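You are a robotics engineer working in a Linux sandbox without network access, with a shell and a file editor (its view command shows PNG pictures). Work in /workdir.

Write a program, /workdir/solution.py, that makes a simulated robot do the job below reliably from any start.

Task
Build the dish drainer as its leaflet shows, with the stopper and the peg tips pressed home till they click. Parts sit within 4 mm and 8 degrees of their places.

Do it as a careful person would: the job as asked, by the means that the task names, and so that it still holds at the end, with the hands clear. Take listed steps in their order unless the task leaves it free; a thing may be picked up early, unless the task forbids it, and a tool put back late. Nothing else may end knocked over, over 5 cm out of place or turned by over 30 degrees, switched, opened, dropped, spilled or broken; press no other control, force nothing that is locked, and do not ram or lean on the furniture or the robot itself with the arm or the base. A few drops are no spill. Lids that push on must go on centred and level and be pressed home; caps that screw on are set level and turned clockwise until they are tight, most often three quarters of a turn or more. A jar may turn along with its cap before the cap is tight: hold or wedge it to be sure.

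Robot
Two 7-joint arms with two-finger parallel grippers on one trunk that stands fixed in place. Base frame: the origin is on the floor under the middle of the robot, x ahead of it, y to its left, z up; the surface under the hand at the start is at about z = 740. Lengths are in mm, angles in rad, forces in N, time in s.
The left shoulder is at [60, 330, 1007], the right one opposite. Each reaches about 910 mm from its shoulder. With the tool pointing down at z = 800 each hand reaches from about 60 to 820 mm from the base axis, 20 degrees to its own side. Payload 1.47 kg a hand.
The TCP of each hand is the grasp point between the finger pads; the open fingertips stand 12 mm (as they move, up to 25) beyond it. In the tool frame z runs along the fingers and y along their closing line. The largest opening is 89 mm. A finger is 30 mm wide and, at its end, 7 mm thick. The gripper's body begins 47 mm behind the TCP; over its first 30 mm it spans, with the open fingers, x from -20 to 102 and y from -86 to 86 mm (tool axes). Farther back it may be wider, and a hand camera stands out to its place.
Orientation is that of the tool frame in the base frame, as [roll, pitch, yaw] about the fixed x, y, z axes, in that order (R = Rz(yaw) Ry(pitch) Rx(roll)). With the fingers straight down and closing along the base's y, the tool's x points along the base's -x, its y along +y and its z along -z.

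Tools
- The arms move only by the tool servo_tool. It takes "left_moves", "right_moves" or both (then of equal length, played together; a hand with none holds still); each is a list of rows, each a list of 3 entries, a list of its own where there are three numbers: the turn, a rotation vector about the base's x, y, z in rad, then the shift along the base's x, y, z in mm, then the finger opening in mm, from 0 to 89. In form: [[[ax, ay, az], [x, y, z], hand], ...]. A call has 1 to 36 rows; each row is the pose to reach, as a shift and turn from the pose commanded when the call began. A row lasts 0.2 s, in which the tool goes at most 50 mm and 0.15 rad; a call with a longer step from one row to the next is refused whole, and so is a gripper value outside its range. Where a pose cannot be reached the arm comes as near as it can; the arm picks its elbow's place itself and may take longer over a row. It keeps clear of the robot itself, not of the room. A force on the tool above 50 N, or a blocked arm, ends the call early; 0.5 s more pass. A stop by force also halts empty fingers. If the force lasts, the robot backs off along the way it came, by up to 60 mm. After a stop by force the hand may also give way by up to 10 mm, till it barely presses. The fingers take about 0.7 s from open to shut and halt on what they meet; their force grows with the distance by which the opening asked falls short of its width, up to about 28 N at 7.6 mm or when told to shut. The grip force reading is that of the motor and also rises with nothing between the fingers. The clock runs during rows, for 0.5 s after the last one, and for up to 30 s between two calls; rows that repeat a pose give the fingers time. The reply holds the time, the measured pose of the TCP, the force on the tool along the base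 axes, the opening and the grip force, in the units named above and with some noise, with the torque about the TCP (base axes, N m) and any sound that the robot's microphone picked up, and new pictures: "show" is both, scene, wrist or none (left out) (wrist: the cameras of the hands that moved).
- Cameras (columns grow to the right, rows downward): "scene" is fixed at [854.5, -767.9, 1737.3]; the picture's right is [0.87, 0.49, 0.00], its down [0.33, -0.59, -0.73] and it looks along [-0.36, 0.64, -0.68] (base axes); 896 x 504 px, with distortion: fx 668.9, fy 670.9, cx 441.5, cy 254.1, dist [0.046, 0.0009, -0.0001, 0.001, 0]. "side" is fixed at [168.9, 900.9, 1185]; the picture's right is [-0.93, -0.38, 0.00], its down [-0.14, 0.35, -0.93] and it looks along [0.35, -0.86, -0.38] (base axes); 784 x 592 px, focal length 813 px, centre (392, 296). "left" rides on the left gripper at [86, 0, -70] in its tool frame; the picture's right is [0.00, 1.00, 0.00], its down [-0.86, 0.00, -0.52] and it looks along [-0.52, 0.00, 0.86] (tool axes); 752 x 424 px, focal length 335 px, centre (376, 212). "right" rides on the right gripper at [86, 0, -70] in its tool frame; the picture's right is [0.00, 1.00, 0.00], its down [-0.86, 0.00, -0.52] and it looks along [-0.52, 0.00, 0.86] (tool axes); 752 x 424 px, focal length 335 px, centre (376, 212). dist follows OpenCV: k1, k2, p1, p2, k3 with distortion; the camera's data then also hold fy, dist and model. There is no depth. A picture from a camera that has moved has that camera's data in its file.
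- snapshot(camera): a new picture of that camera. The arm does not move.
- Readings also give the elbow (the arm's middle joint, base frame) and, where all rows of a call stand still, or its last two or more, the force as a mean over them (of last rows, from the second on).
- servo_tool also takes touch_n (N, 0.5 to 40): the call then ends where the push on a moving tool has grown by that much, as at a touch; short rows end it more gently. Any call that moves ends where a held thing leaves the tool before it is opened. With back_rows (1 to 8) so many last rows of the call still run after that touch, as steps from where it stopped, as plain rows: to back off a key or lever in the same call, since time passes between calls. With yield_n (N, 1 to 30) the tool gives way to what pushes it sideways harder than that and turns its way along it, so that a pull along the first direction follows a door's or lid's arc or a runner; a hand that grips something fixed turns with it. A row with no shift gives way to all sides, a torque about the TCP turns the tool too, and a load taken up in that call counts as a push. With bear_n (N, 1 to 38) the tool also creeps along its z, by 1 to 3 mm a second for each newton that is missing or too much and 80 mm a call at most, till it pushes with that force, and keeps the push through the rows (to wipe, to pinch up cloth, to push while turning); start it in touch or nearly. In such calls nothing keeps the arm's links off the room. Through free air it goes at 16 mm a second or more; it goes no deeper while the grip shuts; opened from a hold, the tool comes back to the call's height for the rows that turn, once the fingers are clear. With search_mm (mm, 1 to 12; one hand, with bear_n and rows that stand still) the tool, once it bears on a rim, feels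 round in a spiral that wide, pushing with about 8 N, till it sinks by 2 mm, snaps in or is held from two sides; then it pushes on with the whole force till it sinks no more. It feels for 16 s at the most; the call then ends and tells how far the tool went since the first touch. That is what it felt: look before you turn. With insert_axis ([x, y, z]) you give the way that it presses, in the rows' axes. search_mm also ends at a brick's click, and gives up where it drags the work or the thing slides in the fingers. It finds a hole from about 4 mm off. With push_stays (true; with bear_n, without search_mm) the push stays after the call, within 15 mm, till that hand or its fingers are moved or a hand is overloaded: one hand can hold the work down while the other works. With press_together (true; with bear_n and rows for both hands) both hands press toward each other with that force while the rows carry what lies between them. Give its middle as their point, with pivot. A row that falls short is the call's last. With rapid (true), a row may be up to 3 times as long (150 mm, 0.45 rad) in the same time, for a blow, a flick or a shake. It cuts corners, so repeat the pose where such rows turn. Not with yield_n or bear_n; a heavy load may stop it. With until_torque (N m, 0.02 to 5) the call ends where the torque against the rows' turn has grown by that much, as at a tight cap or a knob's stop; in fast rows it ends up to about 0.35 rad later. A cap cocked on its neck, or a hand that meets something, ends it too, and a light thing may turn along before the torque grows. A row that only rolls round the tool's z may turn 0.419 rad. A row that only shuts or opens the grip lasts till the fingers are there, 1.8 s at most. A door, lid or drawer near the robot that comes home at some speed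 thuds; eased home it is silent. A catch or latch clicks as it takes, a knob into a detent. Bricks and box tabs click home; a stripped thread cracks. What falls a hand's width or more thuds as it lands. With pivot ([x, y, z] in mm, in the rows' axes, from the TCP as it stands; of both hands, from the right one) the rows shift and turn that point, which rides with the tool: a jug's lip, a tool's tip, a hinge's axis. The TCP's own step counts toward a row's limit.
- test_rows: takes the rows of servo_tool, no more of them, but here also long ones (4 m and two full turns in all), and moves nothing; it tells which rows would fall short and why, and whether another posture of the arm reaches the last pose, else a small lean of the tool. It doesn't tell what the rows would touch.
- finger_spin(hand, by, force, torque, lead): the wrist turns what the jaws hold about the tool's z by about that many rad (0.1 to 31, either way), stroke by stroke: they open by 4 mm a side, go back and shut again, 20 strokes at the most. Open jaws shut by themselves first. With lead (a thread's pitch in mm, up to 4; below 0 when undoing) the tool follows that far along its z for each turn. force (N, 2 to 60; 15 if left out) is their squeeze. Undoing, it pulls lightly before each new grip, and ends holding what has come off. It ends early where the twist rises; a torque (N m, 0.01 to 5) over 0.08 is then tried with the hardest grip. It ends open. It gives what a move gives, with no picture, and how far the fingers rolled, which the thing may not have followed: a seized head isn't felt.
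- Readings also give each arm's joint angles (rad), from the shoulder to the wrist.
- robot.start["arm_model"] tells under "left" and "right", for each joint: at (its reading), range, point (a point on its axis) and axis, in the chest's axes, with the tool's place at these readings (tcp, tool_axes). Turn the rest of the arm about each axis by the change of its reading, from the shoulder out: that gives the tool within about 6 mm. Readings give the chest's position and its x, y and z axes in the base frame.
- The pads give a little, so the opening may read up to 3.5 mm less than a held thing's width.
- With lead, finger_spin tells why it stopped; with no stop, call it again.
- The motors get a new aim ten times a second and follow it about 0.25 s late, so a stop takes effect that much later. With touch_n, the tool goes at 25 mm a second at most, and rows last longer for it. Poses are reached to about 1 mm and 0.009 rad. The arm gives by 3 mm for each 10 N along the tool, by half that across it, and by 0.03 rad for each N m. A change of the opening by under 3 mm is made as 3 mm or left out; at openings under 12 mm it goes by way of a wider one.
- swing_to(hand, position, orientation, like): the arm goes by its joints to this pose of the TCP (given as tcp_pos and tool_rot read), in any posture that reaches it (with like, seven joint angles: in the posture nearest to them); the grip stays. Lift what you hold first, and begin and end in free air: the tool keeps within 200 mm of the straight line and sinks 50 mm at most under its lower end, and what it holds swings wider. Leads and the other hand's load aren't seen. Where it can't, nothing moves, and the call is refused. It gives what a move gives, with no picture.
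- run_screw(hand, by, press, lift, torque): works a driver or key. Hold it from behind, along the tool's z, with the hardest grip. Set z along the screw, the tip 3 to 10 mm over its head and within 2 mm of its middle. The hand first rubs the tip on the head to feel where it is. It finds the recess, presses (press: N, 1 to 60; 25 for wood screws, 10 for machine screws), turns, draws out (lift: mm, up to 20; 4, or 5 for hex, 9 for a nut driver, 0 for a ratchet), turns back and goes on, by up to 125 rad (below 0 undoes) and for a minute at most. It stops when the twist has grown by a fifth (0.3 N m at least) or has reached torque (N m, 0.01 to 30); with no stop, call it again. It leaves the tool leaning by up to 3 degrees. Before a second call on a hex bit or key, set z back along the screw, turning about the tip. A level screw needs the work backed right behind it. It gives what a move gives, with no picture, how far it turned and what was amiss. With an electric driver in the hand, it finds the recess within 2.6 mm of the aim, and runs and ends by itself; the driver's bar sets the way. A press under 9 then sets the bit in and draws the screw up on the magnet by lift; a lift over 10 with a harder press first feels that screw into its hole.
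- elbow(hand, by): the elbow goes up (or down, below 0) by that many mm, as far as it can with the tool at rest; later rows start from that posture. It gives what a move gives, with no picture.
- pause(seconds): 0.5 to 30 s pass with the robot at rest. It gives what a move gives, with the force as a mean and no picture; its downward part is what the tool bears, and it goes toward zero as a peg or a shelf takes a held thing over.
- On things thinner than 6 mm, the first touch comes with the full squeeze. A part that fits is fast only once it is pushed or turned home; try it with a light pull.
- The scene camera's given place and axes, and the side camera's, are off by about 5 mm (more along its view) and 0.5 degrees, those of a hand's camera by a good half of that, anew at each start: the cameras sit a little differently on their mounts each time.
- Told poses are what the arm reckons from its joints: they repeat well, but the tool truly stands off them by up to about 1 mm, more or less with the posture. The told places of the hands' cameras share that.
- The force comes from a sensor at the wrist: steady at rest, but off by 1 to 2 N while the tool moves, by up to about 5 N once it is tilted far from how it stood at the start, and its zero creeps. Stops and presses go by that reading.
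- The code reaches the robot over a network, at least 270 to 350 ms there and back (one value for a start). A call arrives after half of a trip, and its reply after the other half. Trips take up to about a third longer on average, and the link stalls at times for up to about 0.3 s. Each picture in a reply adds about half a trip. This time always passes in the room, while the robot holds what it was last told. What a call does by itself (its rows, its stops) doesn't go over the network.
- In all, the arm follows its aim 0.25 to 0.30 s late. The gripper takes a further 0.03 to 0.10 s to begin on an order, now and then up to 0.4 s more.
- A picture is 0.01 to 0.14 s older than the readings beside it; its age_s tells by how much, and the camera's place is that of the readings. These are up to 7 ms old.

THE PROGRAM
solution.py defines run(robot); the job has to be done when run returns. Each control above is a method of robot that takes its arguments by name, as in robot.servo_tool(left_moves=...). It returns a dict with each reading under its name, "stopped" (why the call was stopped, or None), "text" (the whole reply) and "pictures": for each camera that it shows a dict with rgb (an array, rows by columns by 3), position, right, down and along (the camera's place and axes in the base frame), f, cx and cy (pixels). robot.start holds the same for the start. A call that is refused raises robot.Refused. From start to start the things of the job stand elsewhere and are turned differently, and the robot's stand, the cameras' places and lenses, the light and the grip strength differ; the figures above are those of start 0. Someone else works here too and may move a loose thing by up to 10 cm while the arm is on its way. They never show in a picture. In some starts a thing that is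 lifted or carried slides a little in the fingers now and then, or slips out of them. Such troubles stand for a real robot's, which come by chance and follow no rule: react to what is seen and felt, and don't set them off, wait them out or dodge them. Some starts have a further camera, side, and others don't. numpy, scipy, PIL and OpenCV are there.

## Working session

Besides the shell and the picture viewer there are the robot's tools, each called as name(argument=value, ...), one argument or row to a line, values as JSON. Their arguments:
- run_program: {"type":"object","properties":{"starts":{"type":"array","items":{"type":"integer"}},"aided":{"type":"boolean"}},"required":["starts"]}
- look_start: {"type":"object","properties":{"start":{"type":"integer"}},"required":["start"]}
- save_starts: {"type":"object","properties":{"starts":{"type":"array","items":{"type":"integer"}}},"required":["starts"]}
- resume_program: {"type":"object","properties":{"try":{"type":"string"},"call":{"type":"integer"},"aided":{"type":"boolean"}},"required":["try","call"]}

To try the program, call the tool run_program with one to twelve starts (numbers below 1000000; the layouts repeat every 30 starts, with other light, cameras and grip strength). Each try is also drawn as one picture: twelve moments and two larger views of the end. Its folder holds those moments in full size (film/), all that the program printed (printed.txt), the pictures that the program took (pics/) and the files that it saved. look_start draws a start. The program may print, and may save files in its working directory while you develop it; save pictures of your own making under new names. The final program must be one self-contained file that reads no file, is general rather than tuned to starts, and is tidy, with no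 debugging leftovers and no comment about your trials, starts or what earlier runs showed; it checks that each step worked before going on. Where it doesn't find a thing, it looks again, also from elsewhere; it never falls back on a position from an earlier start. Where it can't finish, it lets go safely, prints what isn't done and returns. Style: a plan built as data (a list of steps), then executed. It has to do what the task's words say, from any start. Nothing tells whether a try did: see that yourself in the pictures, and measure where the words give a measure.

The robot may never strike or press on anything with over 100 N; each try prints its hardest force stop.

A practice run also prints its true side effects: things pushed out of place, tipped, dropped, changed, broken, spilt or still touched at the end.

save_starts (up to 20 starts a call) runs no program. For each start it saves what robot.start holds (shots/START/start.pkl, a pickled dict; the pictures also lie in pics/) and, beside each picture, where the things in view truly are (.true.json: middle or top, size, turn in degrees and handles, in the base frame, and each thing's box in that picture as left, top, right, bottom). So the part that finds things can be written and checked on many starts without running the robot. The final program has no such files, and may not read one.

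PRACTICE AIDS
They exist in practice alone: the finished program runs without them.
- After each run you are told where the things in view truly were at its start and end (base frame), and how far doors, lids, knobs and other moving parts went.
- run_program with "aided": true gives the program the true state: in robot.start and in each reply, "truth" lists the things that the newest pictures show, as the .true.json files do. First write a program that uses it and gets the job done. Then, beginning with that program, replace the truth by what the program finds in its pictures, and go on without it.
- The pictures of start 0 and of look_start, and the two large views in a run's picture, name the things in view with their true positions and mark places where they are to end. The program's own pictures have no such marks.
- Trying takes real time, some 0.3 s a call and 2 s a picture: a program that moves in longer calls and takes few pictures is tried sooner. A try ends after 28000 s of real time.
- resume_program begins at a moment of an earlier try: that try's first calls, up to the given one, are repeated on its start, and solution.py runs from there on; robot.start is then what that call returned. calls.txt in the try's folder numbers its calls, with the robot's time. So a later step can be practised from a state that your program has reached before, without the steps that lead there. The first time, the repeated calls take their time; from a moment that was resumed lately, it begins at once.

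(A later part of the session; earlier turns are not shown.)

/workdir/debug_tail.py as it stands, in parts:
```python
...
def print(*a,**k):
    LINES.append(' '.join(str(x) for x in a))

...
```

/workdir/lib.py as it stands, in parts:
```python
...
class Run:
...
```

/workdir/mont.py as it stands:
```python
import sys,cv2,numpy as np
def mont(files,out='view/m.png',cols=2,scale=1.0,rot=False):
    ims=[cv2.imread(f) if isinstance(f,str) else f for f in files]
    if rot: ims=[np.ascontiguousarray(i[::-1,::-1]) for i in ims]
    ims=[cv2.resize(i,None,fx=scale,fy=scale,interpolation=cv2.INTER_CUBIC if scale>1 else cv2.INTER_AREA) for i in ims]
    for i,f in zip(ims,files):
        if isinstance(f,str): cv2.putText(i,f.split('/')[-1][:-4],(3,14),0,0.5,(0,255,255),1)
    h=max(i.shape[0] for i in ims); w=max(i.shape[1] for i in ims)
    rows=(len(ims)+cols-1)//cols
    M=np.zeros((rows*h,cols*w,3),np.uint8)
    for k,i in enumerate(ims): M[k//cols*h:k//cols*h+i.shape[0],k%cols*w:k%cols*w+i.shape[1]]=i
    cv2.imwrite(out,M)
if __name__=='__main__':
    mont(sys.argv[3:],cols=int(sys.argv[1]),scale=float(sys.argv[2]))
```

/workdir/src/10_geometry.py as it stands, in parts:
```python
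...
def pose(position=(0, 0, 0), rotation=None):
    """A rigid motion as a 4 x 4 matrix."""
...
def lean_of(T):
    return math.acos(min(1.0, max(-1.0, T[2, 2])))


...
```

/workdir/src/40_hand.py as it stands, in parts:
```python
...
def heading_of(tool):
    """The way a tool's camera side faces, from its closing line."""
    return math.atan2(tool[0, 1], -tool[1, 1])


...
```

run_program(
  starts=[0,1,2,3,8,9,10,11],
)

```text
start 0: the program ran to its end; ended at 1086 s after 618 calls; force stops 0; side effects: dry tip0 is still touched; picture: runs/012_start0/film.png
truly, at the start (base frame, mm): bamboo rail middle [284.0, 254.0, 750.0], turned -93.0 degrees; bamboo rail middle [276.0, -55.0, 750.0], turned -104.0 degrees; plate hoop middle [405.0, 379.0, 794.0], turned 4.0 degrees; plate hoop middle [441.0, 381.0, 794.0], turned 4.0 degrees; plate hoop middle [477.0, 384.0, 794.0], turned 4.0 degrees; plate hoop middle [513.0, 387.0, 794.0], turned 4.0 degrees; plate hoop middle [549.0, 389.0, 794.0], turned 4.0 degrees; plate hoop middle [585.0, 392.0, 794.0], turned 4.0 degrees; glass peg middle [485.0, -259.0, 801.0], turned 93.0 degrees; glass peg middle [440.0, -261.0, 801.0], turned 93.0 degrees; glass peg middle [395.0, -264.0, 801.0], turned 93.0 degrees; cream cutlery holder middle [502.0, -124.0, 790.0], turned -109.0 degrees; divider middle [529.0, -257.0, 800.0], turned -87.0 degrees; divider middle [574.0, -255.0, 800.0], turned -87.0 degrees; peg tip middle [358.0, -327.0, 750.0], turned -158.0 degrees; peg tip middle [360.0, -154.0, 750.0], turned -176.0 degrees
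truly, at the end (base frame, mm): bamboo rail middle [403.0, 183.0, 755.0], turned -90.0 degrees; bamboo rail middle [503.0, 182.0, 755.0], turned -90.0 degrees; plate hoop middle [453.0, 255.0, 795.0], turned -90.0 degrees; plate hoop middle [452.0, 226.0, 795.0], turned -90.0 degrees; plate hoop middle [453.0, 197.0, 795.0], turned -90.0 degrees; plate hoop middle [452.0, 168.0, 795.0], turned -90.0 degrees; plate hoop middle [452.0, 139.0, 795.0], turned -90.0 degrees; plate hoop middle [453.0, 111.0, 795.0], turned -90.0 degrees; glass peg middle [380.0, 41.0, 802.0], turned 135.0 degrees; glass peg middle [452.0, 46.0, 803.0], turned 151.0 degrees; glass peg middle [453.0, 34.0, 824.0], turned -135.0 degrees; cream cutlery holder middle [494.0, -25.0, 795.0], turned -90.0 degrees; divider middle [511.0, -24.0, 805.0], turned -90.0 degrees; divider middle [475.0, -25.0, 805.0], turned -90.0 degrees; peg tip middle [453.0, 39.0, 880.0], turned -98.0 degrees; peg tip middle [380.0, 187.0, 755.0], turned -64.0 degrees
RuntimeError('still held') cpu 67.2 calls 618  4 troubles

start 1: the program ran to its end; ended at 289 s after 136 calls; force stops 0; side effects: none; picture: runs/012_start1/film.png
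truly, at the start (base frame, mm): bamboo rail middle [334.0, 241.0, 750.0], turned -107.0 degrees; bamboo rail middle [316.0, -30.0, 750.0], turned -95.0 degrees; plate hoop middle [446.0, 374.0, 794.0], turned -9.0 degrees; plate hoop middle [482.0, 368.0, 794.0], turned -9.0 degrees; plate hoop middle [517.0, 362.0, 794.0], turned -9.0 degrees; plate hoop middle [553.0, 356.0, 794.0], turned -9.0 degrees; plate hoop middle [588.0, 351.0, 794.0], turned -9.0 degrees; plate hoop middle [624.0, 345.0, 794.0], turned -9.0 degrees; glass peg middle [531.0, -304.0, 801.0], turned 87.0 degrees; glass peg middle [486.0, -301.0, 801.0], turned 87.0 degrees; glass peg middle [441.0, -299.0, 801.0], turned 87.0 degrees; cream cutlery holder middle [584.0, -199.0, 790.0], turned 91.0 degrees; divider middle [575.0, -306.0, 800.0], turned -93.0 degrees; divider middle [619.0, -309.0, 800.0], turned -93.0 degrees; peg tip middle [319.0, -197.0, 750.0], turned 26.0 degrees; peg tip middle [286.0, -350.0, 750.0], turned -61.0 degrees
truly, at the end (base frame, mm): bamboo rail middle [334.0, 241.0, 750.0], turned -107.0 degrees; bamboo rail middle [316.0, -30.0, 750.0], turned -95.0 degrees; plate hoop middle [446.0, 374.0, 794.0], turned -9.0 degrees; plate hoop middle [482.0, 368.0, 794.0], turned -9.0 degrees; plate hoop middle [517.0, 362.0, 794.0], turned -9.0 degrees; plate hoop middle [553.0, 356.0, 794.0], turned -9.0 degrees; plate hoop middle [588.0, 351.0, 794.0], turned -9.0 degrees; plate hoop middle [624.0, 345.0, 794.0], turned -9.0 degrees; glass peg middle [531.0, -304.0, 801.0], turned 87.0 degrees; glass peg middle [486.0, -301.0, 801.0], turned 87.0 degrees; glass peg middle [441.0, -299.0, 801.0], turned 87.0 degrees; cream cutlery holder middle [584.0, -199.0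, 790.0], turned 91.0 degrees; divider middle [575.0, -306.0, 800.0], turned -93.0 degrees; divider middle [619.0, -309.0, 800.0], turned -93.0 degrees; peg tip middle [319.0, -197.0, 750.0], turned 26.0 degrees; peg tip middle [286.0, -350.0, 750.0], turned -61.0 degrees
ValueError('min() iterable argument is empty') cpu 33.0 calls 136  1 troubles

start 2: the program ran to its end; ended at 435 s after 248 calls; force stops 0; side effects: dry hoop0 is still touched; picture: runs/012_start2/film.png
truly, at the start (base frame, mm): bamboo rail middle [323.0, 164.0, 750.0], turned -78.0 degrees; bamboo rail middle [357.0, -245.0, 750.0], turned -179.0 degrees; plate hoop middle [453.0, 264.0, 794.0], turned -8.0 degrees; plate hoop middle [489.0, 259.0, 794.0], turned -8.0 degrees; plate hoop middle [525.0, 254.0, 794.0], turned -8.0 degrees; plate hoop middle [560.0, 249.0, 794.0], turned -8.0 degrees; plate hoop middle [596.0, 244.0, 794.0], turned -8.0 degrees; plate hoop middle [632.0, 239.0, 794.0], turned -8.0 degrees; glass peg middle [510.0, -365.0, 801.0], turned 89.0 degrees; glass peg middle [465.0, -364.0, 801.0], turned 89.0 degrees; glass peg middle [420.0, -363.0, 801.0], turned 89.0 degrees; cream cutlery holder middle [600.0, -275.0, 790.0], turned -88.0 degrees; divider middle [554.0, -366.0, 800.0], turned -91.0 degrees; divider middle [599.0, -368.0, 800.0], turned -91.0 degrees; peg tip middle [316.0, -167.0, 750.0], turned -88.0 degrees; peg tip middle [345.0, -413.0, 750.0], turned -132.0 degrees
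truly, at the end (base frame, mm): bamboo rail middle [552.0, 32.0, 755.0], turned -90.0 degrees; bamboo rail middle [452.0, 32.0, 755.0], turned -90.0 degrees; plate hoop middle [506.0, 105.0, 819.0], turned 91.0 degrees; plate hoop middle [489.0, 259.0, 794.0], turned -8.0 degrees; plate hoop middle [525.0, 254.0, 794.0], turned -8.0 degrees; plate hoop middle [561.0, 249.0, 794.0], turned -8.0 degrees; plate hoop middle [596.0, 244.0, 794.0], turned -8.0 degrees; plate hoop middle [632.0, 240.0, 794.0], turned -8.0 degrees; glass peg middle [510.0, -365.0, 801.0], turned 89.0 degrees; glass peg middle [465.0, -364.0, 801.0], turned 89.0 degrees; glass peg middle [420.0, -363.0, 801.0], turned 89.0 degrees; cream cutlery holder middle [600.0, -275.0, 790.0], turned -88.0 degrees; divider middle [554.0, -366.0, 800.0], turned -91.0 degrees; divider middle [599.0, -368.0, 800.0], turned -91.0 degrees; peg tip middle [316.0, -167.0, 750.0], turned -88.0 degrees; peg tip middle [345.0, -413.0, 750.0], turned -132.0 degrees
RuntimeError('still held') cpu 35.7 calls 248  1 troubles

start 3: the program ran to its end; ended at 252 s after 112 calls; force stops 0; side effects: none; picture: runs/012_start3/film.png
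truly, at the start (base frame, mm): bamboo rail middle [358.0, 226.0, 750.0], turned -86.0 degrees; bamboo rail middle [301.0, -114.0, 750.0], turned -96.0 degrees; plate hoop middle [417.0, 323.0, 794.0], turned -1.0 degrees; plate hoop middle [453.0, 323.0, 794.0], turned -1.0 degrees; plate hoop middle [489.0, 322.0, 794.0], turned -1.0 degrees; plate hoop middle [525.0, 322.0, 794.0], turned -1.0 degrees; plate hoop middle [561.0, 321.0, 794.0], turned -1.0 degrees; plate hoop middle [597.0, 321.0, 794.0], turned -1.0 degrees; glass peg middle [428.0, -337.0, 801.0], turned 93.0 degrees; glass peg middle [383.0, -339.0, 801.0], turned 93.0 degrees; glass peg middle [338.0, -341.0, 801.0], turned 93.0 degrees; cream cutlery holder middle [600.0, -214.0, 790.0], turned -86.0 degrees; divider middle [472.0, -335.0, 800.0], turned -87.0 degrees; divider middle [517.0, -333.0, 800.0], turned -87.0 degrees; peg tip middle [321.0, 62.0, 750.0], turned 133.0 degrees; peg tip middle [375.0, -434.0, 750.0], turned -83.0 degrees
truly, at the end (base frame, mm): bamboo rail middle [358.0, 226.0, 750.0], turned -86.0 degrees; bamboo rail middle [301.0, -114.0, 750.0], turned -96.0 degrees; plate hoop middle [417.0, 323.0, 794.0], turned -1.0 degrees; plate hoop middle [453.0, 323.0, 794.0], turned -1.0 degrees; plate hoop middle [489.0, 322.0, 794.0], turned -1.0 degrees; plate hoop middle [525.0, 322.0, 794.0], turned -1.0 degrees; plate hoop middle [561.0, 321.0, 794.0], turned -1.0 degrees; plate hoop middle [597.0, 321.0, 794.0], turned -1.0 degrees; glass peg middle [428.0, -337.0, 801.0], turned 93.0 degrees; glass peg middle [383.0, -339.0, 801.0], turned 93.0 degrees; glass peg middle [338.0, -341.0, 801.0], turned 93.0 degrees; cream cutlery holder middle [600.0, -214.0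, 790.0], turned -86.0 degrees; divider middle [472.0, -335.0, 800.0], turned -87.0 degrees; divider middle [517.0, -333.0, 800.0], turned -87.0 degrees; peg tip middle [321.0, 62.0, 750.0], turned 133.0 degrees; peg tip middle [375.0, -434.0, 750.0], turned -83.0 degrees
ValueError('min() iterable argument is empty') cpu 32.5 calls 112  1 troubles

start 8: the program ran to its end; ended at 1058 s after 600 calls; force stops 0; side effects: dry tip1 is still touched; picture: runs/012_start8/film.png
truly, at the start (base frame, mm): bamboo rail middle [363.0, 242.0, 750.0], turned 58.0 degrees; bamboo rail middle [410.0, 5.0, 750.0], turned -87.0 degrees; plate hoop middle [502.0, 333.0, 794.0], turned -1.0 degrees; plate hoop middle [538.0, 333.0, 794.0], turned -1.0 degrees; plate hoop middle [574.0, 332.0, 794.0], turned -1.0 degrees; plate hoop middle [610.0, 332.0, 794.0], turned -1.0 degrees; plate hoop middle [646.0, 331.0, 794.0], turned -1.0 degrees; plate hoop middle [682.0, 331.0, 794.0], turned -1.0 degrees; glass peg middle [570.0, -310.0, 801.0], turned 89.0 degrees; glass peg middle [525.0, -309.0, 801.0], turned 89.0 degrees; glass peg middle [480.0, -308.0, 801.0], turned 89.0 degrees; cream cutlery holder middle [553.0, -212.0, 790.0], turned -78.0 degrees; divider middle [614.0, -311.0, 800.0], turned -91.0 degrees; divider middle [659.0, -312.0, 800.0], turned -91.0 degrees; peg tip middle [390.0, -130.0, 750.0], turned 64.0 degrees; peg tip middle [435.0, -142.0, 750.0], turned 19.0 degrees
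truly, at the end (base frame, mm): bamboo rail middle [603.0, 133.0, 755.0], turned -90.0 degrees; bamboo rail middle [503.0, 133.0, 755.0], turned -90.0 degrees; plate hoop middle [552.0, 205.0, 795.0], turned -90.0 degrees; plate hoop middle [552.0, 176.0, 795.0], turned -90.0 degrees; plate hoop middle [552.0, 148.0, 795.0], turned -90.0 degrees; plate hoop middle [552.0, 119.0, 795.0], turned -90.0 degrees; plate hoop middle [552.0, 90.0, 795.0], turned -90.0 degrees; plate hoop middle [553.0, 61.0, 795.0], turned -90.0 degrees; glass peg middle [480.0, -10.0, 802.0], turned 121.0 degrees; glass peg middle [552.0, -10.0, 802.0], turned 145.0 degrees; glass peg middle [626.0, -9.0, 802.0], turned 131.0 degrees; cream cutlery holder middle [594.0, -75.0, 795.0], turned -90.0 degrees; divider middle [612.0, -74.0, 805.0], turned -90.0 degrees; divider middle [575.0, -75.0, 805.0], turned -90.0 degrees; peg tip middle [629.0, -9.0, 858.0], turned 50.0 degrees; peg tip middle [625.0, -9.0, 878.0], turned -41.0 degrees
RuntimeError('still held') cpu 62.7 calls 600  3 troubles

start 9: the program ran to its end; ended at 567 s after 303 calls; force stops 0; side effects: dry hoop2 is still touched; picture: runs/012_start9/film.png
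truly, at the start (base frame, mm): bamboo rail middle [333.0, 166.0, 750.0], turned 90.0 degrees; bamboo rail middle [265.0, 9.0, 750.0], turned -85.0 degrees; plate hoop middle [437.0, 303.0, 794.0], turned 4.0 degrees; plate hoop middle [473.0, 305.0, 794.0], turned 4.0 degrees; plate hoop middle [509.0, 308.0, 794.0], turned 4.0 degrees; plate hoop middle [545.0, 310.0, 794.0], turned 4.0 degrees; plate hoop middle [581.0, 312.0, 794.0], turned 4.0 degrees; plate hoop middle [617.0, 314.0, 794.0], turned 4.0 degrees; glass peg middle [476.0, -322.0, 801.0], turned 92.0 degrees; glass peg middle [431.0, -324.0, 801.0], turned 92.0 degrees; glass peg middle [386.0, -326.0, 801.0], turned 92.0 degrees; cream cutlery holder middle [590.0, -232.0, 790.0], turned 93.0 degrees; divider middle [520.0, -321.0, 800.0], turned -88.0 degrees; divider middle [565.0, -319.0, 800.0], turned -88.0 degrees; peg tip middle [345.0, -209.0, 750.0], turned -21.0 degrees; peg tip middle [346.0, -110.0, 750.0], turned 165.0 degrees
truly, at the end (base frame, mm): bamboo rail middle [453.0, 82.0, 755.0], turned 90.0 degrees; bamboo rail middle [553.0, 83.0, 755.0], turned -90.0 degrees; plate hoop middle [502.0, 153.0, 795.0], turned 90.0 degrees; plate hoop middle [503.0, 126.0, 795.0], turned 90.0 degrees; plate hoop middle [507.0, 98.0, 818.0], turned 91.0 degrees; plate hoop middle [544.0, 311.0, 794.0], turned 4.0 degrees; plate hoop middle [580.0, 313.0, 794.0], turned 4.0 degrees; plate hoop middle [614.0, 315.0, 794.0], turned 4.0 degrees; glass peg middle [476.0, -322.0, 801.0], turned 92.0 degrees; glass peg middle [431.0, -324.0, 801.0], turned 92.0 degrees; glass peg middle [386.0, -326.0, 801.0], turned 92.0 degrees; cream cutlery holder middle [590.0, -232.0, 790.0], turned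 93.0 degrees; divider middle [520.0, -321.0, 800.0], turned -88.0 degrees; divider middle [565.0, -319.0, 800.0], turned -88.0 degrees; peg tip middle [345.0, -209.0, 750.0], turned -21.0 degrees; peg tip middle [346.0, -110.0, 750.0], turned 165.0 degrees
RuntimeError('still held') cpu 40.7 calls 303  1 troubles

start 10: the program ran to its end; ended at 397 s after 208 calls; force stops 0; side effects: dry hoop0 is still touched; picture: runs/012_start10/film.png
truly, at the start (base frame, mm): bamboo rail middle [355.0, 254.0, 750.0], turned -100.0 degrees; bamboo rail middle [372.0, -62.0, 750.0], turned -94.0 degrees; plate hoop middle [501.0, 322.0, 794.0], turned 7.0 degrees; plate hoop middle [537.0, 326.0, 794.0], turned 7.0 degrees; plate hoop middle [572.0, 331.0, 794.0], turned 7.0 degrees; plate hoop middle [608.0, 335.0, 794.0], turned 7.0 degrees; plate hoop middle [644.0, 340.0, 794.0], turned 7.0 degrees; plate hoop middle [680.0, 344.0, 794.0], turned 7.0 degrees; glass peg middle [531.0, -269.0, 801.0], turned 90.0 degrees; glass peg middle [486.0, -269.0, 801.0], turned 90.0 degrees; glass peg middle [441.0, -269.0, 801.0], turned 90.0 degrees; cream cutlery holder middle [627.0, -183.0, 790.0], turned -92.0 degrees; divider middle [575.0, -269.0, 800.0], turned -90.0 degrees; divider middle [620.0, -269.0, 800.0], turned -90.0 degrees; peg tip middle [331.0, 77.0, 750.0], turned 77.0 degrees; peg tip middle [410.0, -203.0, 750.0], turned -91.0 degrees
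truly, at the end (base frame, mm): bamboo rail middle [602.0, 133.0, 755.0], turned -90.0 degrees; bamboo rail middle [502.0, 133.0, 755.0], turned -90.0 degrees; plate hoop middle [500.0, 323.0, 836.0], turned 7.0 degrees; plate hoop middle [536.0, 327.0, 794.0], turned 7.0 degrees; plate hoop middle [572.0, 332.0, 794.0], turned 7.0 degrees; plate hoop middle [608.0, 336.0, 794.0], turned 7.0 degrees; plate hoop middle [643.0, 340.0, 794.0], turned 7.0 degrees; plate hoop middle [679.0, 344.0, 794.0], turned 7.0 degrees; glass peg middle [531.0, -269.0, 801.0], turned 90.0 degrees; glass peg middle [486.0, -269.0, 801.0], turned 90.0 degrees; glass peg middle [441.0, -269.0, 801.0], turned 90.0 degrees; cream cutlery holder middle [627.0, -183.0, 790.0], turned -92.0 degrees; divider middle [575.0, -269.0, 800.0], turned -90.0 degrees; divider middle [620.0, -269.0, 800.0], turned -90.0 degrees; peg tip middle [331.0, 77.0, 750.0], turned 77.0 degrees; peg tip middle [410.0, -203.0, 750.0], turned -91.0 degrees
RuntimeError('still held') cpu 39.0 calls 208  3 troubles

start 11: the program ran to its end; ended at 245 s after 111 calls; force stops 0; side effects: none; picture: runs/012_start11/film.png
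truly, at the start (base frame, mm): bamboo rail middle [319.0, 340.0, 750.0], turned 89.0 degrees; bamboo rail middle [331.0, 2.0, 750.0], turned -83.0 degrees; plate hoop middle [454.0, 424.0, 794.0], turned -2.0 degrees; plate hoop middle [490.0, 422.0, 794.0], turned -2.0 degrees; plate hoop middle [526.0, 421.0, 794.0], turned -2.0 degrees; plate hoop middle [562.0, 420.0, 794.0], turned -2.0 degrees; plate hoop middle [598.0, 418.0, 794.0], turned -2.0 degrees; plate hoop middle [634.0, 417.0, 794.0], turned -2.0 degrees; glass peg middle [502.0, -225.0, 801.0], turned 90.0 degrees; glass peg middle [457.0, -225.0, 801.0], turned 90.0 degrees; glass peg middle [412.0, -225.0, 801.0], turned 90.0 degrees; cream cutlery holder middle [557.0, -130.0, 790.0], turned -80.0 degrees; divider middle [546.0, -225.0, 800.0], turned -90.0 degrees; divider middle [591.0, -225.0, 800.0], turned -90.0 degrees; peg tip middle [332.0, 173.0, 750.0], turned -98.0 degrees; peg tip middle [319.0, -147.0, 750.0], turned 151.0 degrees
truly, at the end (base frame, mm): bamboo rail middle [319.0, 340.0, 750.0], turned 89.0 degrees; bamboo rail middle [331.0, 2.0, 750.0], turned -83.0 degrees; plate hoop middle [454.0, 424.0, 794.0], turned -2.0 degrees; plate hoop middle [490.0, 422.0, 794.0], turned -2.0 degrees; plate hoop middle [526.0, 421.0, 794.0], turned -2.0 degrees; plate hoop middle [562.0, 420.0, 794.0], turned -2.0 degrees; plate hoop middle [598.0, 418.0, 794.0], turned -2.0 degrees; plate hoop middle [634.0, 417.0, 794.0], turned -2.0 degrees; glass peg middle [502.0, -225.0, 801.0], turned 90.0 degrees; glass peg middle [457.0, -225.0, 801.0], turned 90.0 degrees; glass peg middle [412.0, -225.0, 801.0], turned 90.0 degrees; cream cutlery holder middle [557.0, -130.0, 790.0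], turned -80.0 degrees; divider middle [546.0, -225.0, 800.0], turned -90.0 degrees; divider middle [591.0, -225.0, 800.0], turned -90.0 degrees; peg tip middle [332.0, 173.0, 750.0], turned -98.0 degrees; peg tip middle [319.0, -147.0, 750.0], turned 151.0 degrees
ValueError('min() iterable argument is empty') cpu 32.7 calls 111  1 troubles
```

```bash
cd /workdir; for s in 1 3 11; do echo == $s; grep -v '^ *File\|^ *~\|^    [a-z]' runs/012_start$s/out.txt | cut -c1-200 | grep -v 'found [rhplt]' | head -22; done
```

```text
== 1
    #49 fit tray      [502.2  65.  738.7 -90.    0.2] d=[ 7.  -1.2 -0.2] [ 0.  -0.2 -0.1] sup 0.68 n 3065
    #70 fit tray      [502.   64.8 739.9 -90.    0. ] d=[ 0.3 -0.2  1.3] [-0.   0.2 -0.1] sup 0.89 n 3162
  found stopper [ 355.3 -295.6  739.8   -0.     0. ]
  mount [ 3.38  0.62 -2.97  0.22  6.33  5.39]
  mount [-1.27  1.48  1.16  1.16 -2.37 -1.99]
stopper in the drain
  pick right 6 2.3 30
    #77 fit stopper   [ 354.9 -295.5  739.8   30.     0. ] d=[-0.3  0.3 -0. ] [-0. -0.  0.] sup 0.91 n 52
    #80 fit stopper   [ 354.5 -295.3  739.7   30.     0. ] d=[-0.3  0.4 -0.1] [-0. -0.  0.] sup 0.80 n 67
  gripped 13.7 [ 0.1 -0.1  0.1]
    #83 fit stopper   [ 351.9 -296.2  772.3   30.1    1.8] d=[-3.   0.3 -2. ] [ 0.   1.9 -0. ] sup 0.83 n 23
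    #83 fit stopper   [ 353.9 -294.9  773.9   30.1    0.1] d=[-0.6  0.4 -0.4] [ 0.   0.2 -0. ] sup 0.80 n 28
    #88 fit stopper   [428.2 -87.4 774.1  45.1   1.2] d=[-1.8  0.3 -1.4] [ 0.   1.5 -0. ] sup 0.86 n 23
    #88 fit stopper   [429.2 -86.3 775.   45.1   0.2] d=[-0.3  0.3 -0.5] [ 0.   0.1 -0. ] sup 0.85 n 28
    #88 fit tray      [501.6  64.9 739.6 -89.8   0. ] d=[-0.1 -0.4 -0.3] [0.  0.  0.2] sup 0.71 n 267
    #90 fit stopper   [440.8 -75.3 754.1  45.1   0.2] d=[ 0.2  0.2 -0.1] [ 0.   0.5 -0. ] sup 0.90 n 26
    #90 fit stopper   [440.7 -75.4 753.9  45.1   0.3] d=[ 0.1  0.2 -0.2] [ 0.  0. -0.] sup 0.90 n 29
    #90 fit tray      [501.6  65.  739.3 -89.9   0. ] d=[-0.2 -0.1 -0.3] [ 0.  0. -0.] sup 0.73 n 229
  probe 0.0 0.0 0.0 False -0.9 [ 0.7  1.3 -0.5] [-0.2  0.2]
  probe -1.3 0.0 0.0 False 0.1 [0.9 0.5 0.1] [ 0.3 -0.9]
  probe 1.3 0.0 0.0 False -0.6 [ 0.   0.8 -0.3] [-0.2  1. ]
  probe 0.0 -1.3 0.0 False -0.3 [0.3 0.7 0. ] [0.3 0.9]
== 3
    #49 fit tray      [501.   15.1 740.5 -90.    0.1] d=[-1.7  1.   0.1] [-0.1 -0.1  0.2] sup 0.78 n 3024
    #70 fit tray      [501.8  14.9 740.2 -90.    0. ] d=[ 0.3  0.7 -0.3] [ 0.   0.1 -0. ] sup 0.86 n 2930
  found stopper [ 322.4 -262.1  740.2   -0.     0. ]
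  mount [-4.99 -0.15 -0.93  2.13  2.13 -3.01]
  mount [ 1.01  0.71 -0.86  5.8  -2.03 -4.65]
stopper in the drain
  pick right 7 3.3 15
    #77 fit stopper   [ 321.8 -262.2  740.3   15.     0. ] d=[-0.6  0.1  0.1] [-0. -0.  0.] sup 0.95 n 53
    #80 fit stopper   [ 321.4 -262.5  740.5   15.     0. ] d=[-0.5 -0.2  0.2] [-0.  0. -0.] sup 0.81 n 73
  gripped 13.7 [-0.5 -0.4  0.3]
    #83 fit stopper   [ 321.8 -262.5  776.    15.     0.9] d=[0.7 0.1 1.3] [ 0.   0.9 -0. ] sup 0.86 n 38
    #83 fit stopper   [ 321.1 -262.6  775.6   15.     0.1] d=[-0.   0.1  0.8] [ 0.   0.1 -0. ] sup 0.85 n 40
    #88 fit stopper   [ 428.5 -136.3  775.5   45.     1.9] d=[-0.4  0.2  0.6] [ 0.   1.9 -0. ] sup 0.80 n 38
    #88 fit stopper   [ 428.6 -136.2  775.4   45.     0.1] d=[-0.3  0.2  0.5] [ 0.   0.2 -0. ] sup 0.80 n 41
    #88 fit tray      [500.6  15.6 740.7 -89.7   0. ] d=[-0.7 -1.1  0.4] [-0.  -0.   0.3] sup 0.72 n 246
    #90 fit stopper   [ 440.3 -124.   755.7   45.     1.3] d=[1.2 0.1 1.4] [ 0.   1.4 -0. ] sup 0.89 n 39
    #90 fit stopper   [ 439.7 -124.7  755.    45.     0.1] d=[0.3 0.1 0.7] [ 0.  0. -0.] sup 0.89 n 41
    #90 fit tray      [501.5  15.2 741.2 -90.    0. ] d=[0.4 0.9 0.6] [-0.  -0.  -0.3] sup 0.71 n 259
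  probe 0.0 0.0 0.0 False -3.7 [-0.5 -0.5  0.3] [ 0.1 -0.2]
  touch at 0.9 entry 4.7 [-0.8 -0.9  0.5] [-0.1 -0.1]
      #94 heard: snap
  pressed to -2.8 [-8.9 -5.7 27. ]   snap
== 11
    #49 fit tray      [501.9 115.  739.9 -90.    0.2] d=[ 0.7  1.2 -0.7] [-0.  -0.2 -0.1] sup 0.77 n 2842
    #69 fit tray      [501.6 115.  740.2 -89.9   0.1] d=[-0.  -0.3  0.3] [-0.1  0.1  0.1] sup 0.75 n 3217
  found stopper [ 412.7 -141.4  740.3    0.     0. ]
  mount [ 0.24 -1.46 -1.19 -1.13 -1.33 -0.62]
  mount [ 0.76  0.67  4.8   3.54 -2.05 -4.44]
stopper in the drain
  pick right 0 1.1 45
    #76 fit stopper   [ 412.4 -140.8  740.3   45.     0. ] d=[ 0.2  0.7 -0. ] [-0.  0.  0.] sup 0.96 n 49
    #79 fit stopper   [ 412.3 -140.8  740.3   45.     0. ] d=[-0.1  0.   0. ] [-0. -0.  0.] sup 0.86 n 75
  gripped 13.5 [-0.2  0.1 -0.1]
    #82 fit stopper   [ 411.7 -140.8  773.8   44.9    0.1] d=[-0.3  0.4 -0.3] [ 0.  -0.2 -0. ] sup 0.88 n 25
    #82 fit stopper   [ 411.8 -140.7  774.    44.9    0.2] d=[-0.1  0.4 -0. ] [ 0.  0. -0.] sup 0.87 n 26
    #87 fit stopper   [432.2 -38.9 775.5  60.4   0.4] d=[0.2 0.2 0.1] [ 0.  -0.2  0. ] sup 0.81 n 26
    #87 fit stopper   [432.2 -39.  775.5  60.4   0.2] d=[0.  0.2 0. ] [ 0. -0. -0.] sup 0.82 n 26
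    #87 fit tray      [500.8 115.  740.1 -89.8   0.1] d=[ 0.  -0.8 -0.1] [0.  0.  0.1] sup 0.83 n 328
    #89 fit stopper   [440.3 -25.  755.   60.3   0.9] d=[1.1 0.3 1.1] [ 0.  -0.7 -0. ] sup 0.86 n 28
    #89 fit stopper   [439.9 -25.7 754.3  60.3   0.3] d=[0.4 0.2 0.4] [ 0.  -0.1 -0. ] sup 0.87 n 26
    #89 fit tray      [501.3 114.9 740.2 -89.9   0.1] d=[0.1 0.5 0. ] [-0.  0. -0.] sup 0.88 n 314
  probe 0.0 0.0 0.0 False -3.2 [-0.2  0.2  0. ] [-0.8  0.2]
  touch at 1.4 entry 4.7 [-0.2  0.2  0.2] [-0.7  0.8]
      #93 heard: snap
  pressed to -1.7 [-6.  -3.9 23.2]   snap
```

```bash
cd /workdir && for s in 1 3 11; do echo == $s; grep -A14 -m1 'pressed to' runs/012_start$s/out.txt | cut -c1-230; done; grep probe runs/012_start1/out.txt | tail -n +5
```

```text
== 1
  pressed to -2.7 [-6.5 -5.8 26.5]   snap
    #119 fit stopper   [440.8 -74.9 745.4  45.4   1.2] d=[-0.8 -0.   3.2] [-0.   1.1 -0. ] sup 0.86 n 18
  seen at 0.5
  TROUBLE the right hand fell short of its aim
    #136 fit tray      [502.3  64.9 740.  -90.    0. ] d=[0.1 0.8 0. ] [-0.  -0.  -0.1] sup 0.82 n 998
    #136 fit tray      [502.2 -83.9 739.9  89.9   0. ] d=[-1.5 -0.6 -0.1] [-0.   0.  -0.1] sup 0.44 n 840
    #136 fit tray      [575.  -83.7 740.   90.6   0. ] d=[-1.2 -0.9 -0. ] [-0.   0.   0.6] sup 0.27 n 920
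Traceback (most recent call last):
  File "solution.py", line 1305, in run
    try: _run(Logged(robot))
         ~~~~^^^^^^^^^^^^^^^
  File "solution.py", line 1238, in run
    job.pick(step)
    ~~~~~~~~^^^^^^
  File "solution.py", line 1132, in pick
== 3
  pressed to -2.8 [-8.9 -5.7 27. ]   snap
    #95 fit stopper   [ 440.3 -124.5  747.1   45.1    0.9] d=[ 0.4 -0.1  3.1] [-0.   0.8  0. ] sup 0.85 n 22
  seen at 0.3
  TROUBLE the right hand fell short of its aim
    #112 fit tray      [501.7  14.9 740.1 -90.1   0. ] d=[0.3 0.2 0.1] [ 0.  -0.  -0.1] sup 0.80 n 984
    #112 fit tray      [501.7 -41.9 740.1  89.9   0. ] d=[ 0.4 -0.1  0.1] [ 0.  -0.  -0.1] sup 0.24 n 781
    #112 fit tray      [501.7  -8.5 740.   90.    0. ] d=[ 1.3 -0.2  0. ] [ 0.  -0.  -0.1] sup 0.21 n 806
Traceback (most recent call last):
  File "solution.py", line 1305, in run
    try: _run(Logged(robot))
         ~~~~^^^^^^^^^^^^^^^
  File "solution.py", line 1238, in run
    job.pick(step)
    ~~~~~~~~^^^^^^
  File "solution.py", line 1132, in pick
== 11
  pressed to -1.7 [-6.  -3.9 23.2]   snap
    #94 fit stopper   [440.2 -24.8 746.6  60.2   0.3] d=[-0.2  0.1  2.3] [0.  0.1 0. ] sup 0.84 n 27
  seen at 0.6
  TROUBLE the right hand fell short of its aim
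    #111 fit tray      [501.7 115.3 740.  -89.9   0. ] d=[ 2.1  0.4 -0. ] [-0. -0.  0.] sup 0.71 n 978
    #111 fit tray      [501.8  58.5 740.   90.1   0. ] d=[ 1.1 -0.5  0. ] [-0.  0.  0.] sup 0.23 n 783
Traceback (most recent call last):
  File "solution.py", line 1305, in run
    try: _run(Logged(robot))
         ~~~~^^^^^^^^^^^^^^^
  File "solution.py", line 1238, in run
    job.pick(step)
    ~~~~~~~~^^^^^^
  File "solution.py", line 1132, in pick
    thing = self.thing = min(loose, key=lambda t: t.T[0, 3])
```

```bash
cd /workdir && cat > calls.py <<'E'
from lib import *
R=Run(sys.argv[1]); a,b=int(sys.argv[2]),int(sys.argv[3])
for n,(name,k,r) in enumerate(R.log,1):
    if not a<=n<=b: continue
    if name in('snapshot','test_rows'): print(n,name,k.get('camera','')); continue
    h=k.get('hand') or ('left' if 'left_moves' in k else 'right')
    T=pose(r[h+'_tcp_pos'],Rotation.from_euler('xyz',r[h+'_tool_rot']).as_matrix())
    m=k.get(h+'_moves',[[[0]*3,[0]*3,0]])
    print(n,h[0],len(m),np.round(m[-1][1],1),np.degrees(m[-1][0]).round(1),m[-1][2],{a:b for a,b in k.items() if 'moves' not in a and name=='servo_tool'},'->',T[:3,3].round(1),round(np.degrees(heading_of(T)),1),round(180-np.degrees(lean_of(T)),1),'op',r[h+'_opening'],'F',r[h+'_ft_force'],'M',r[h+'_wrist_torque'],r.get('heard',''),(r['stopped'] or '')[:18])
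E
python3 calls.py 012_start11 88 98; python3 calls.py 012_start1 89 102;  python3 calls.py 012_start1 114 122
```

```text
88 r 2 [  6.8  12.9 -21.1] [-0.1  0.   0. ] 6.0 {} -> [439.8 -26.1 789.4] 60.3 0.2 op 13.9 F [-0.3, 0.2, -0.4] M [-0.03, -0.04, -0.01]  
89 snapshot right
90 r 2 [ 0.1 -0.2 -1.7] [-0.1  0.1 -0.1] 6.0 {} -> [439.5 -26.3 788.3] 60.3 0.3 op 13.9 F [-0.3, 0.2, -0.3] M [-0.01, -0.04, -0.01]  
91 r 8 [ 0.   0.  -7.5] [-0. -0. -0.] 6.0 {'touch_n': 3} -> [439.9 -25.4 782.6] 60.3 0.3 op 13.9 F [-0.2, 0.2, 0.0] M [-0.02, -0.02, 0.0]  stopped in row 8 (
92 r 3 [-0.3 -0.7 -7.5] [-0.1 -0.2 -0.2] 6.0 {'touch_n': 8} -> [440.3 -25.4 782.5] 60.1 0.1 op 13.9 F [-0.2, 0.2, 0.2] M [0.0, -0.04, -0.01]  stopped in row 3 (
93 r 6 [ -0.7  -0.7 -15.4] [-0.1  0.1  0. ] 6.0 {'touch_n': 30} -> [440.2 -25.1 779.4] 60.2 0.3 op 13.9 F [-6.0, -3.9, 23.2] M [-0.12, 0.15, -0.01] snap 
94 snapshot right
95 r 4 [0. 0. 0.] [0. 0. 0.] 28.0 {} -> [440.2 -25.2 779.4] 60.2 0.3 op 27.7 F [-0.2, 0.1, -0.4] M [-0.01, -0.03, -0.01]  
96 r 3 [ 0.  0. 34.] [0. 0. 0.] 28.0 {} -> [439.2 -27.3 800.4] 60.2 0.6 op 27.7 F [-0.3, 0.2, -0.7] M [-0.02, -0.04, 0.0]  
97 snapshot scene
98 snapshot right
89 r 2 [ 10.6  10.4 -21.2] [-0.1  0.1  0.2] 6.0 {} -> [442.1 -74.3 792.2] 45.1 11.7 op 14.1 F [0.1, 0.1, -0.1] M [0.01, 0.03, 0.01]  
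90 snapshot right
91 r 2 [-0.5 -0.  -2. ] [-0.1  0.1 -0. ] 6.0 {} -> [442.1 -74.3 790.2] 45.1 12.2 op 14.1 F [0.2, 0.0, 0.2] M [0.03, 0.02, 0.01]  
92 r 8 [-0.1 -0.  -7.5] [ 0. -0.  0.] 6.0 {'touch_n': 3} -> [441.7 -74.3 787. ] 45.1 12.1 op 14.1 F [0.7, 1.3, -0.5] M [0.01, 0.04, 0.01]  stopped in row 7 (
93 r 2 [0. 0. 3.] [0. 0. 0.] 6.0 {} -> [441.2 -74.6 790.2] 45.1 12.2 op 14.1 F [0.2, -0.2, -0.3] M [0.05, 0.03, 0.0]  
94 r 2 [-1.2 -1.   0.3] [ 0.  -0.2  0.1] 6.0 {} -> [440.5 -75.3 790.1] 45.1 12.2 op 14.1 F [0.2, 0.0, -0.2] M [0.03, 0.02, 0.0]  
95 r 8 [-0.  -0.  -7.4] [ 0. -0.  0.] 6.0 {'touch_n': 3} -> [440.5 -74.8 788. ] 45.1 12.0 op 14.1 F [0.9, 0.5, 0.1] M [0.07, 0.04, 0.0]  stopped in row 6 (
96 r 2 [0. 0. 3.] [0. 0. 0.] 6.0 {} -> [440.  -75.4 791.4] 45.1 12.1 op 14.1 F [-0.1, 0.1, -0.4] M [0.0, -0.01, 0.02]  
97 r 2 [ 1.9  1.4 -0.7] [-0. -0.  0.] 6.0 {} -> [441.6 -73.9 789.9] 45.1 12.1 op 14.1 F [0.4, 0.4, -0.2] M [-0.02, 0.06, 0.02]  
98 r 8 [ 0.1  0.1 -7.4] [ 0. -0.  0.] 6.0 {'touch_n': 3} -> [442.5 -74.3 787.3] 45.1 12.1 op 14.1 F [0.0, 0.8, -0.3] M [-0.02, 0.06, 0.02]  stopped in row 6 (
99 r 2 [0. 0. 3.] [0. 0. 0.] 6.0 {} -> [442.3 -74.3 790.4] 45.1 12.1 op 14.1 F [0.4, -0.1, -0.2] M [0.04, 0.07, 0.0]  
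100 r 2 [-0.2 -1.1  0. ] [ 0.  -0.1  0.1] 6.0 {} -> [442.1 -75.7 790.2] 45.1 12.1 op 14.1 F [0.3, 0.2, 0.0] M [-0.01, 0.04, 0.02]  
101 r 8 [ 0.   0.1 -7.5] [ 0. -0.  0.] 6.0 {'touch_n': 3} -> [442.4 -74.8 787.6] 45.1 12.1 op 14.1 F [0.3, 0.7, 0.0] M [-0.01, 0.07, 0.01]  stopped in row 6 (
102 r 2 [0. 0. 3.] [0. 0. 0.] 6.0 {} -> [441.7 -76.  790.6] 45.1 12.1 op 14.1 F [-0.1, 0.1, -0.6] M [0.0, -0.01, 0.02]  
114 r 2 [0. 0. 3.] [0. 0. 0.] 6.0 {} -> [442.2 -74.  790.3] 44.9 12.0 op 14.1 F [0.2, 0.1, -0.3] M [0.0, 0.03, 0.02]  
115 r 2 [-0.9  1.5  0.1] [-0.  -0.   0.2] 6.0 {} -> [441.6 -73.4 790.2] 45.4 12.1 op 14.1 F [0.5, 0.2, -0.5] M [-0.02, 0.08, 0.01]  
116 r 8 [-0.   0.2 -7.5] [ 0.1  0.1 -0. ] 6.0 {'touch_n': 3} -> [441.3 -73.1 784.8] 45.4 12.1 op 14.1 F [0.3, -0.1, 0.0] M [-0.03, 0.03, 0.02]  stopped in row 8 (
117 r 3 [ 0.1 -1.4 -7.6] [ 0.5  0.3 -0.3] 6.0 {'touch_n': 8} -> [441.7 -73.4 784.8] 45.2 12.1 op 14.1 F [-0.2, -0.2, 0.2] M [-0.03, 0.01, 0.02]  stopped in row 3 (
118 r 6 [ -0.3  -1.1 -15.6] [ 0.1 -0.1 -0.1] 6.0 {'touch_n': 30} -> [442.8 -73.  780.5] 45.4 12.0 op 14.1 F [-6.5, -5.8, 26.5] M [-0.08, 0.21, 0.01] snap 
119 snapshot right
120 r 4 [0. 0. 0.] [0. 0. 0.] 28.0 {} -> [442.6 -73.1 780.5] 45.4 11.9 op 27.9 F [0.2, 0.3, -0.2] M [-0.02, 0.04, 0.02]  
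121 r 3 [ 0.  0. 34.] [-0. -0.  0.] 28.0 {} -> [440.3 -74.4 802.9] 44.8 11.8 op 27.9 F [0.5, 0.3, -0.2] M [-0.03, 0.08, 0.01]  
122 snapshot scene
```

```bash
cd /workdir && for s in 2 9; do echo == $s; grep -v '^ *File\|^ *~\|^    [a-z]' runs/012_start$s/out.txt | tac | sed '/^hoop/q' | tac | cut -c1-200 | head -46; done
```

```text
== 2
hoop 1 in the rails
  pick left 0 1.5 -98
    #156 fit hoop rack [542.7 256.7 741.5  -7.7   0. ] d=[1.8 5.3 0.1] [-0.  0. -0.] sup 0.57 n 176
    #156 fit hoop      [453.5 268.8 745.5 -97.6   1.3] d=[-0. -0.  0.] [-1.3 -0.   0.1] sup 0.81 n 145
    #159 fit hoop rack [544.  258.4 741.5  -7.6   0. ] d=[1.1 1.8 0.1] [-0.  -0.   0.1] sup 0.56 n 137
    #159 fit hoop      [453.9 270.4 745.6 -98.5   1.5] d=[ 0.1 -0.9  0. ] [-0.2 -0.  -1. ] sup 0.78 n 214
  gripped 5.9 [ 1.  -0.7  0.2]
    #162 fit hoop      [456.  286.9 798.5 -98.3   8.8] d=[-16.9  -0.4  10.2] [-0.   9.   0.2] sup 0.41 n 62
    #162 fit hoop      [453.4 269.8 788.4 -98.5   0.3] d=[ 0.4 -0.4  0. ] [-0.  -0.2 -0. ] sup 0.54 n 97
    #168 fit hoop      [488.  106.5 797.4  -0.1   6.8] d=[-14.2   0.2   6.5] [-0.1  6.6 -0.2] sup 0.58 n 74
    #168 fit hoop      [502.3 106.  791.    0.1   0.2] d=[ 0.  -0.3  0.1] [-0.1 -0.   0. ] sup 0.60 n 98
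    #168 fit tray      [502.2 -35.5 740.6 -89.8   0. ] d=[ 1.7  0.3 -0.1] [0.  0.  0.1] sup 0.83 n 246
    #168 fit rail      [552.6  32.1 745.3 -89.7   0.4] d=[ 0.1  0.1 -0. ] [-0.  -0.  -0.1] sup 0.94 n 334
    #168 fit rail      [452.6  32.2 745.1 -89.9   0.1] d=[-0.2  0.3 -0.2] [-0.1 -0.1 -0.1] sup 0.94 n 188
    #170 fit hoop      [489.6 104.9 775.1  -0.1   6.1] d=[-12.8   0.3   5.8] [-0.1  5.9 -0.2] sup 0.61 n 76
    #170 fit hoop      [502.8 104.4 769.3   0.1   0.1] d=[ 0.3 -0.3  0. ] [-0.1 -0.1  0. ] sup 0.62 n 98
    #170 fit tray      [502.  -36.3 740.6 -89.8   0. ] d=[ 0.9 -0.2  0.1] [-0. -0.  0.] sup 0.80 n 212
    #170 fit rail      [552.5  31.5 745.4 -89.7   0.4] d=[-0.2  0.2  0. ] [-0.  -0.1 -0. ] sup 0.95 n 334
    #170 fit rail      [452.4  31.5 745.1 -89.9   0.2] d=[-0.2 -0.  -0.1] [-0.1 -0.1 -0. ] sup 0.96 n 187
  probe 0.0 0.0 0.0 False 1.7 [-0.2  0.2  0.6] [ 0.2 -0. ]
  probe 0.0 0.0 -1.6 False 2.0 [-0.2 -0.1  0.1] [-0.2  0.4]
  probe 0.0 0.0 1.6 False 2.4 [0.1 0.  0.1] [-1.1  0.1]
  probe -1.3 0.0 0.0 False 1.7 [ 0.2 -0.2  0. ] [-0.7 -0.4]
  probe 1.3 0.0 0.0 False 2.0 [-0.3  0.1  0.1] [ 1.9 -0.5]
  probe 0.0 -1.3 0.0 False 1.8 [0.3 0.2 0.1] [-0.2 -1.5]
  probe 0.0 1.3 0.0 False 1.7 [ 0.3 -0.1  0.1] [0.3 1.5]
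  probe -1.3 0.0 -1.6 False 2.0 [ 0.1 -0.1 -0.1] [-2.2  0.9]
  probe -1.3 0.0 1.6 False 2.1 [ 0.  -0.1  0.4] [-1.4 -1. ]
  probe 1.3 0.0 -1.6 False 2.3 [-0.1  0.   0.2] [1.  0.8]
  probe 1.3 0.0 1.6 False 2.0 [0.1 0.2 0.3] [ 1.5 -0.6]
  probe 0.0 -1.3 -1.6 False 2.0 [0.  0.2 0.2] [-0.1 -1.1]
  probe 0.0 -1.3 1.6 False 1.6 [ 0.3 -0.1  0.4] [ 0.7 -1. ]
  probe 0.0 1.3 -1.6 False 2.1 [ 0.4 -0.3  0.2] [-0.2  1.2]
  probe 0.0 1.3 1.6 False 2.2 [ 0.3 -0.3  0.2] [-0.4  0.7]
  probe -1.3 -1.3 0.0 False 1.8 [ 0.  -0.2  0. ] [-1.  -0.9]
  probe -1.3 1.3 0.0 False 1.9 [-0.1 -0.2  0.1] [-1.6  0.6]
  probe 1.3 -1.3 0.0 False 2.3 [0.1 0.1 0.3] [ 1.2 -1.2]
  probe 1.3 1.3 0.0 False 1.6 [ 0.2 -0.2  0.3] [1.5 1.3]
  probe 0.0 0.0 -3.2 False 2.1 [0.3 0.1 0. ] [-0.2  1.3]
  probe 0.0 0.0 3.2 False 1.5 [0.  0.  0.3] [ 0.2 -2. ]
  probe -1.3 -1.3 -1.6 False 2.2 [-0.2  0.1  0.3] [-1.5 -0.3]
  probe -1.3 -1.3 1.6 False 1.8 [ 0.2 -0.2  0.1] [-1.2 -2. ]
  probe -1.3 1.3 -1.6 False 2.2 [ 0.4 -0.2  0.1] [-1.8  2.1]
  probe -1.3 1.3 1.6 False 2.1 [0.  0.  0.4] [-1.3  0.4]
  TROUBLE it does not find its way in
Traceback (most recent call last):
== 9
hoop 3 in the rails
  pick left 0 2.4 -87
    #212 fit hoop rack [524.  313.8 739.4   3.4   0. ] d=[-0.1  5.   0.1] [-0.  -0.   0.1] sup 0.50 n 183
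    #212 fit hoop      [507.4 312.8 743.5 -86.5   1.6] d=[0.  1.3 0. ] [-1.6 -0.   0.1] sup 0.81 n 154
    #215 fit hoop rack [523.8 315.6 739.3   3.4   0. ] d=[-0.1  1.8 -0.1] [ 0.   0.  -0.1] sup 0.53 n 172
    #215 fit hoop      [506.8 314.5 743.3 -86.6   1.8] d=[ 0.  -0.4  0. ] [-0.2  0.  -0.1] sup 0.70 n 222
  gripped 5.9 [ 1.  -2.4  0.8]
    #218 fit hoop      [506.5 329.8 797.5 -86.4   8.5] d=[-15.2   0.7  11.7] [0.2 8.5 0.2] sup 0.38 n 79
    #218 fit hoop      [506.7 314.6 785.8 -86.7   0.2] d=[ 0.1 -0.   0. ] [-0.  -0.1  0. ] sup 0.56 n 112
    #223 fit hoop      [485.5  96.5 799.3   0.2   8.4] d=[-16.   -0.4   9.8] [-0.2  8.3 -0.1] sup 0.40 n 79
    #223 fit hoop      [500.8  96.8 790.    0.4   0.5] d=[-0.7 -0.1  0.5] [-0.   0.3  0. ] sup 0.61 n 109
    #223 fit tray      [502.3  14.7 739.5 -89.9   0.1] d=[-0.6  0.9 -0.1] [-0.  0.  0.] sup 0.80 n 438
    #223 fit rail      [553.2  83.  744.3 -90.    0.2] d=[0.  0.3 0.1] [ 0.   0.  -0.1] sup 0.90 n 299
    #223 fit rail      [452.9  82.5 744.4 -89.8   0.3] d=[-0.1  0.2 -0.1] [-0.  -0.2 -0.1] sup 0.89 n 148
    #225 fit hoop      [492.2  96.7 781.8   0.3   5.9] d=[-10.8   0.   14.2] [-0.1  6.   0.1] sup 0.49 n 84
    #225 fit hoop      [502.1  96.5 768.2   0.3   0.5] d=[-0.9 -0.1  0.6] [-0.   0.4  0. ] sup 0.62 n 109
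    #225 fit tray      [501.6  14.2 739.4 -90.    0.1] d=[ 0.5 -0.7 -0.1] [ 0.   0.  -0.1] sup 0.76 n 411
    #225 fit rail      [552.6  82.4 744.2 -90.1   0.2] d=[0.1 0.1 0. ] [-0.   0.1 -0. ] sup 0.88 n 299
    #225 fit rail      [452.3  82.1 744.3 -89.9   0.4] d=[-0.   0.1 -0.1] [-0. -0. -0.] sup 0.90 n 157
  probe 0.0 0.0 0.0 False 1.3 [ 0.  -0.5  0.4] [-0.   0.1]
  probe 0.0 0.0 -1.6 False 1.3 [ 0.2 -0.5  0. ] [0.2 0.5]
  probe 0.0 0.0 1.6 False 1.4 [ 0.7 -0.3 -0.3] [-0.8 -0.9]
  probe -1.3 0.0 0.0 False 1.4 [0.2 0.2 0.6] [-1.3  0.6]
  probe 1.3 0.0 0.0 False 1.6 [ 0.2 -0.8  0.7] [ 1.5 -0. ]
  probe 0.0 -1.3 0.0 False 1.1 [ 0.4 -0.4 -0.2] [-0.1 -1.7]
  probe 0.0 1.3 0.0 False 1.3 [ 0.1 -0.6  0.3] [-0.3  1.3]
  probe -1.3 0.0 -1.6 False 1.3 [ 0.  -0.3  0.2] [-1.1  1.2]
  probe -1.3 0.0 1.6 False 1.4 [-0.2 -0.4 -0.1] [-1.3 -1.2]
  probe 1.3 0.0 -1.6 False 1.2 [ 0.1 -0.4  0.3] [1.4 0. ]
  probe 1.3 0.0 1.6 False 1.2 [ 0.  -0.3 -0.1] [1.4 0.4]
  probe 0.0 -1.3 -1.6 False 0.8 [ 0.4 -0.9  0.4] [ 0.3 -1.4]
  probe 0.0 -1.3 1.6 False 1.2 [ 0.5 -0.5 -0.5] [ 0.1 -2.4]
  probe 0.0 1.3 -1.6 False 0.9 [ 0.8 -0.6  0.1] [-0.6  1.7]
  probe 0.0 1.3 1.6 False 0.9 [ 0.7 -0.5  0.5] [0.4 1.4]
  probe -1.3 -1.3 0.0 False 1.0 [ 0.1 -0.1  0.5] [-1.3 -1.3]
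  probe -1.3 1.3 0.0 False 1.0 [ 0.2 -0.3 -0.3] [-1.2  0.6]
  probe 1.3 -1.3 0.0 False 0.9 [-0.1 -0.5  0.3] [ 0.8 -1.3]
  probe 1.3 1.3 0.0 False 0.7 [ 0.1 -0.6  0.4] [1.5 1.1]
  probe 0.0 0.0 -3.2 False 0.7 [-0.1 -0.6 -0.4] [0.5 1.1]
  probe 0.0 0.0 3.2 False 0.6 [ 0.  -0.3 -0.2] [-0.2 -1.3]
  probe -1.3 -1.3 -1.6 False 0.6 [ 0.2  0.1 -0.3] [-1.1 -0.6]
  probe -1.3 -1.3 1.6 False 0.7 [ 0.  -0.6 -0.3] [-1.8 -1.7]
  probe -1.3 1.3 -1.6 False 0.6 [ 0.1 -0.4  0.4] [-0.8  1.4]
  probe -1.3 1.3 1.6 False 0.7 [ 0.4 -0.2 -0.1] [-1.5  0.5]
  TROUBLE it does not find its way in
Traceback (most recent call last):
```

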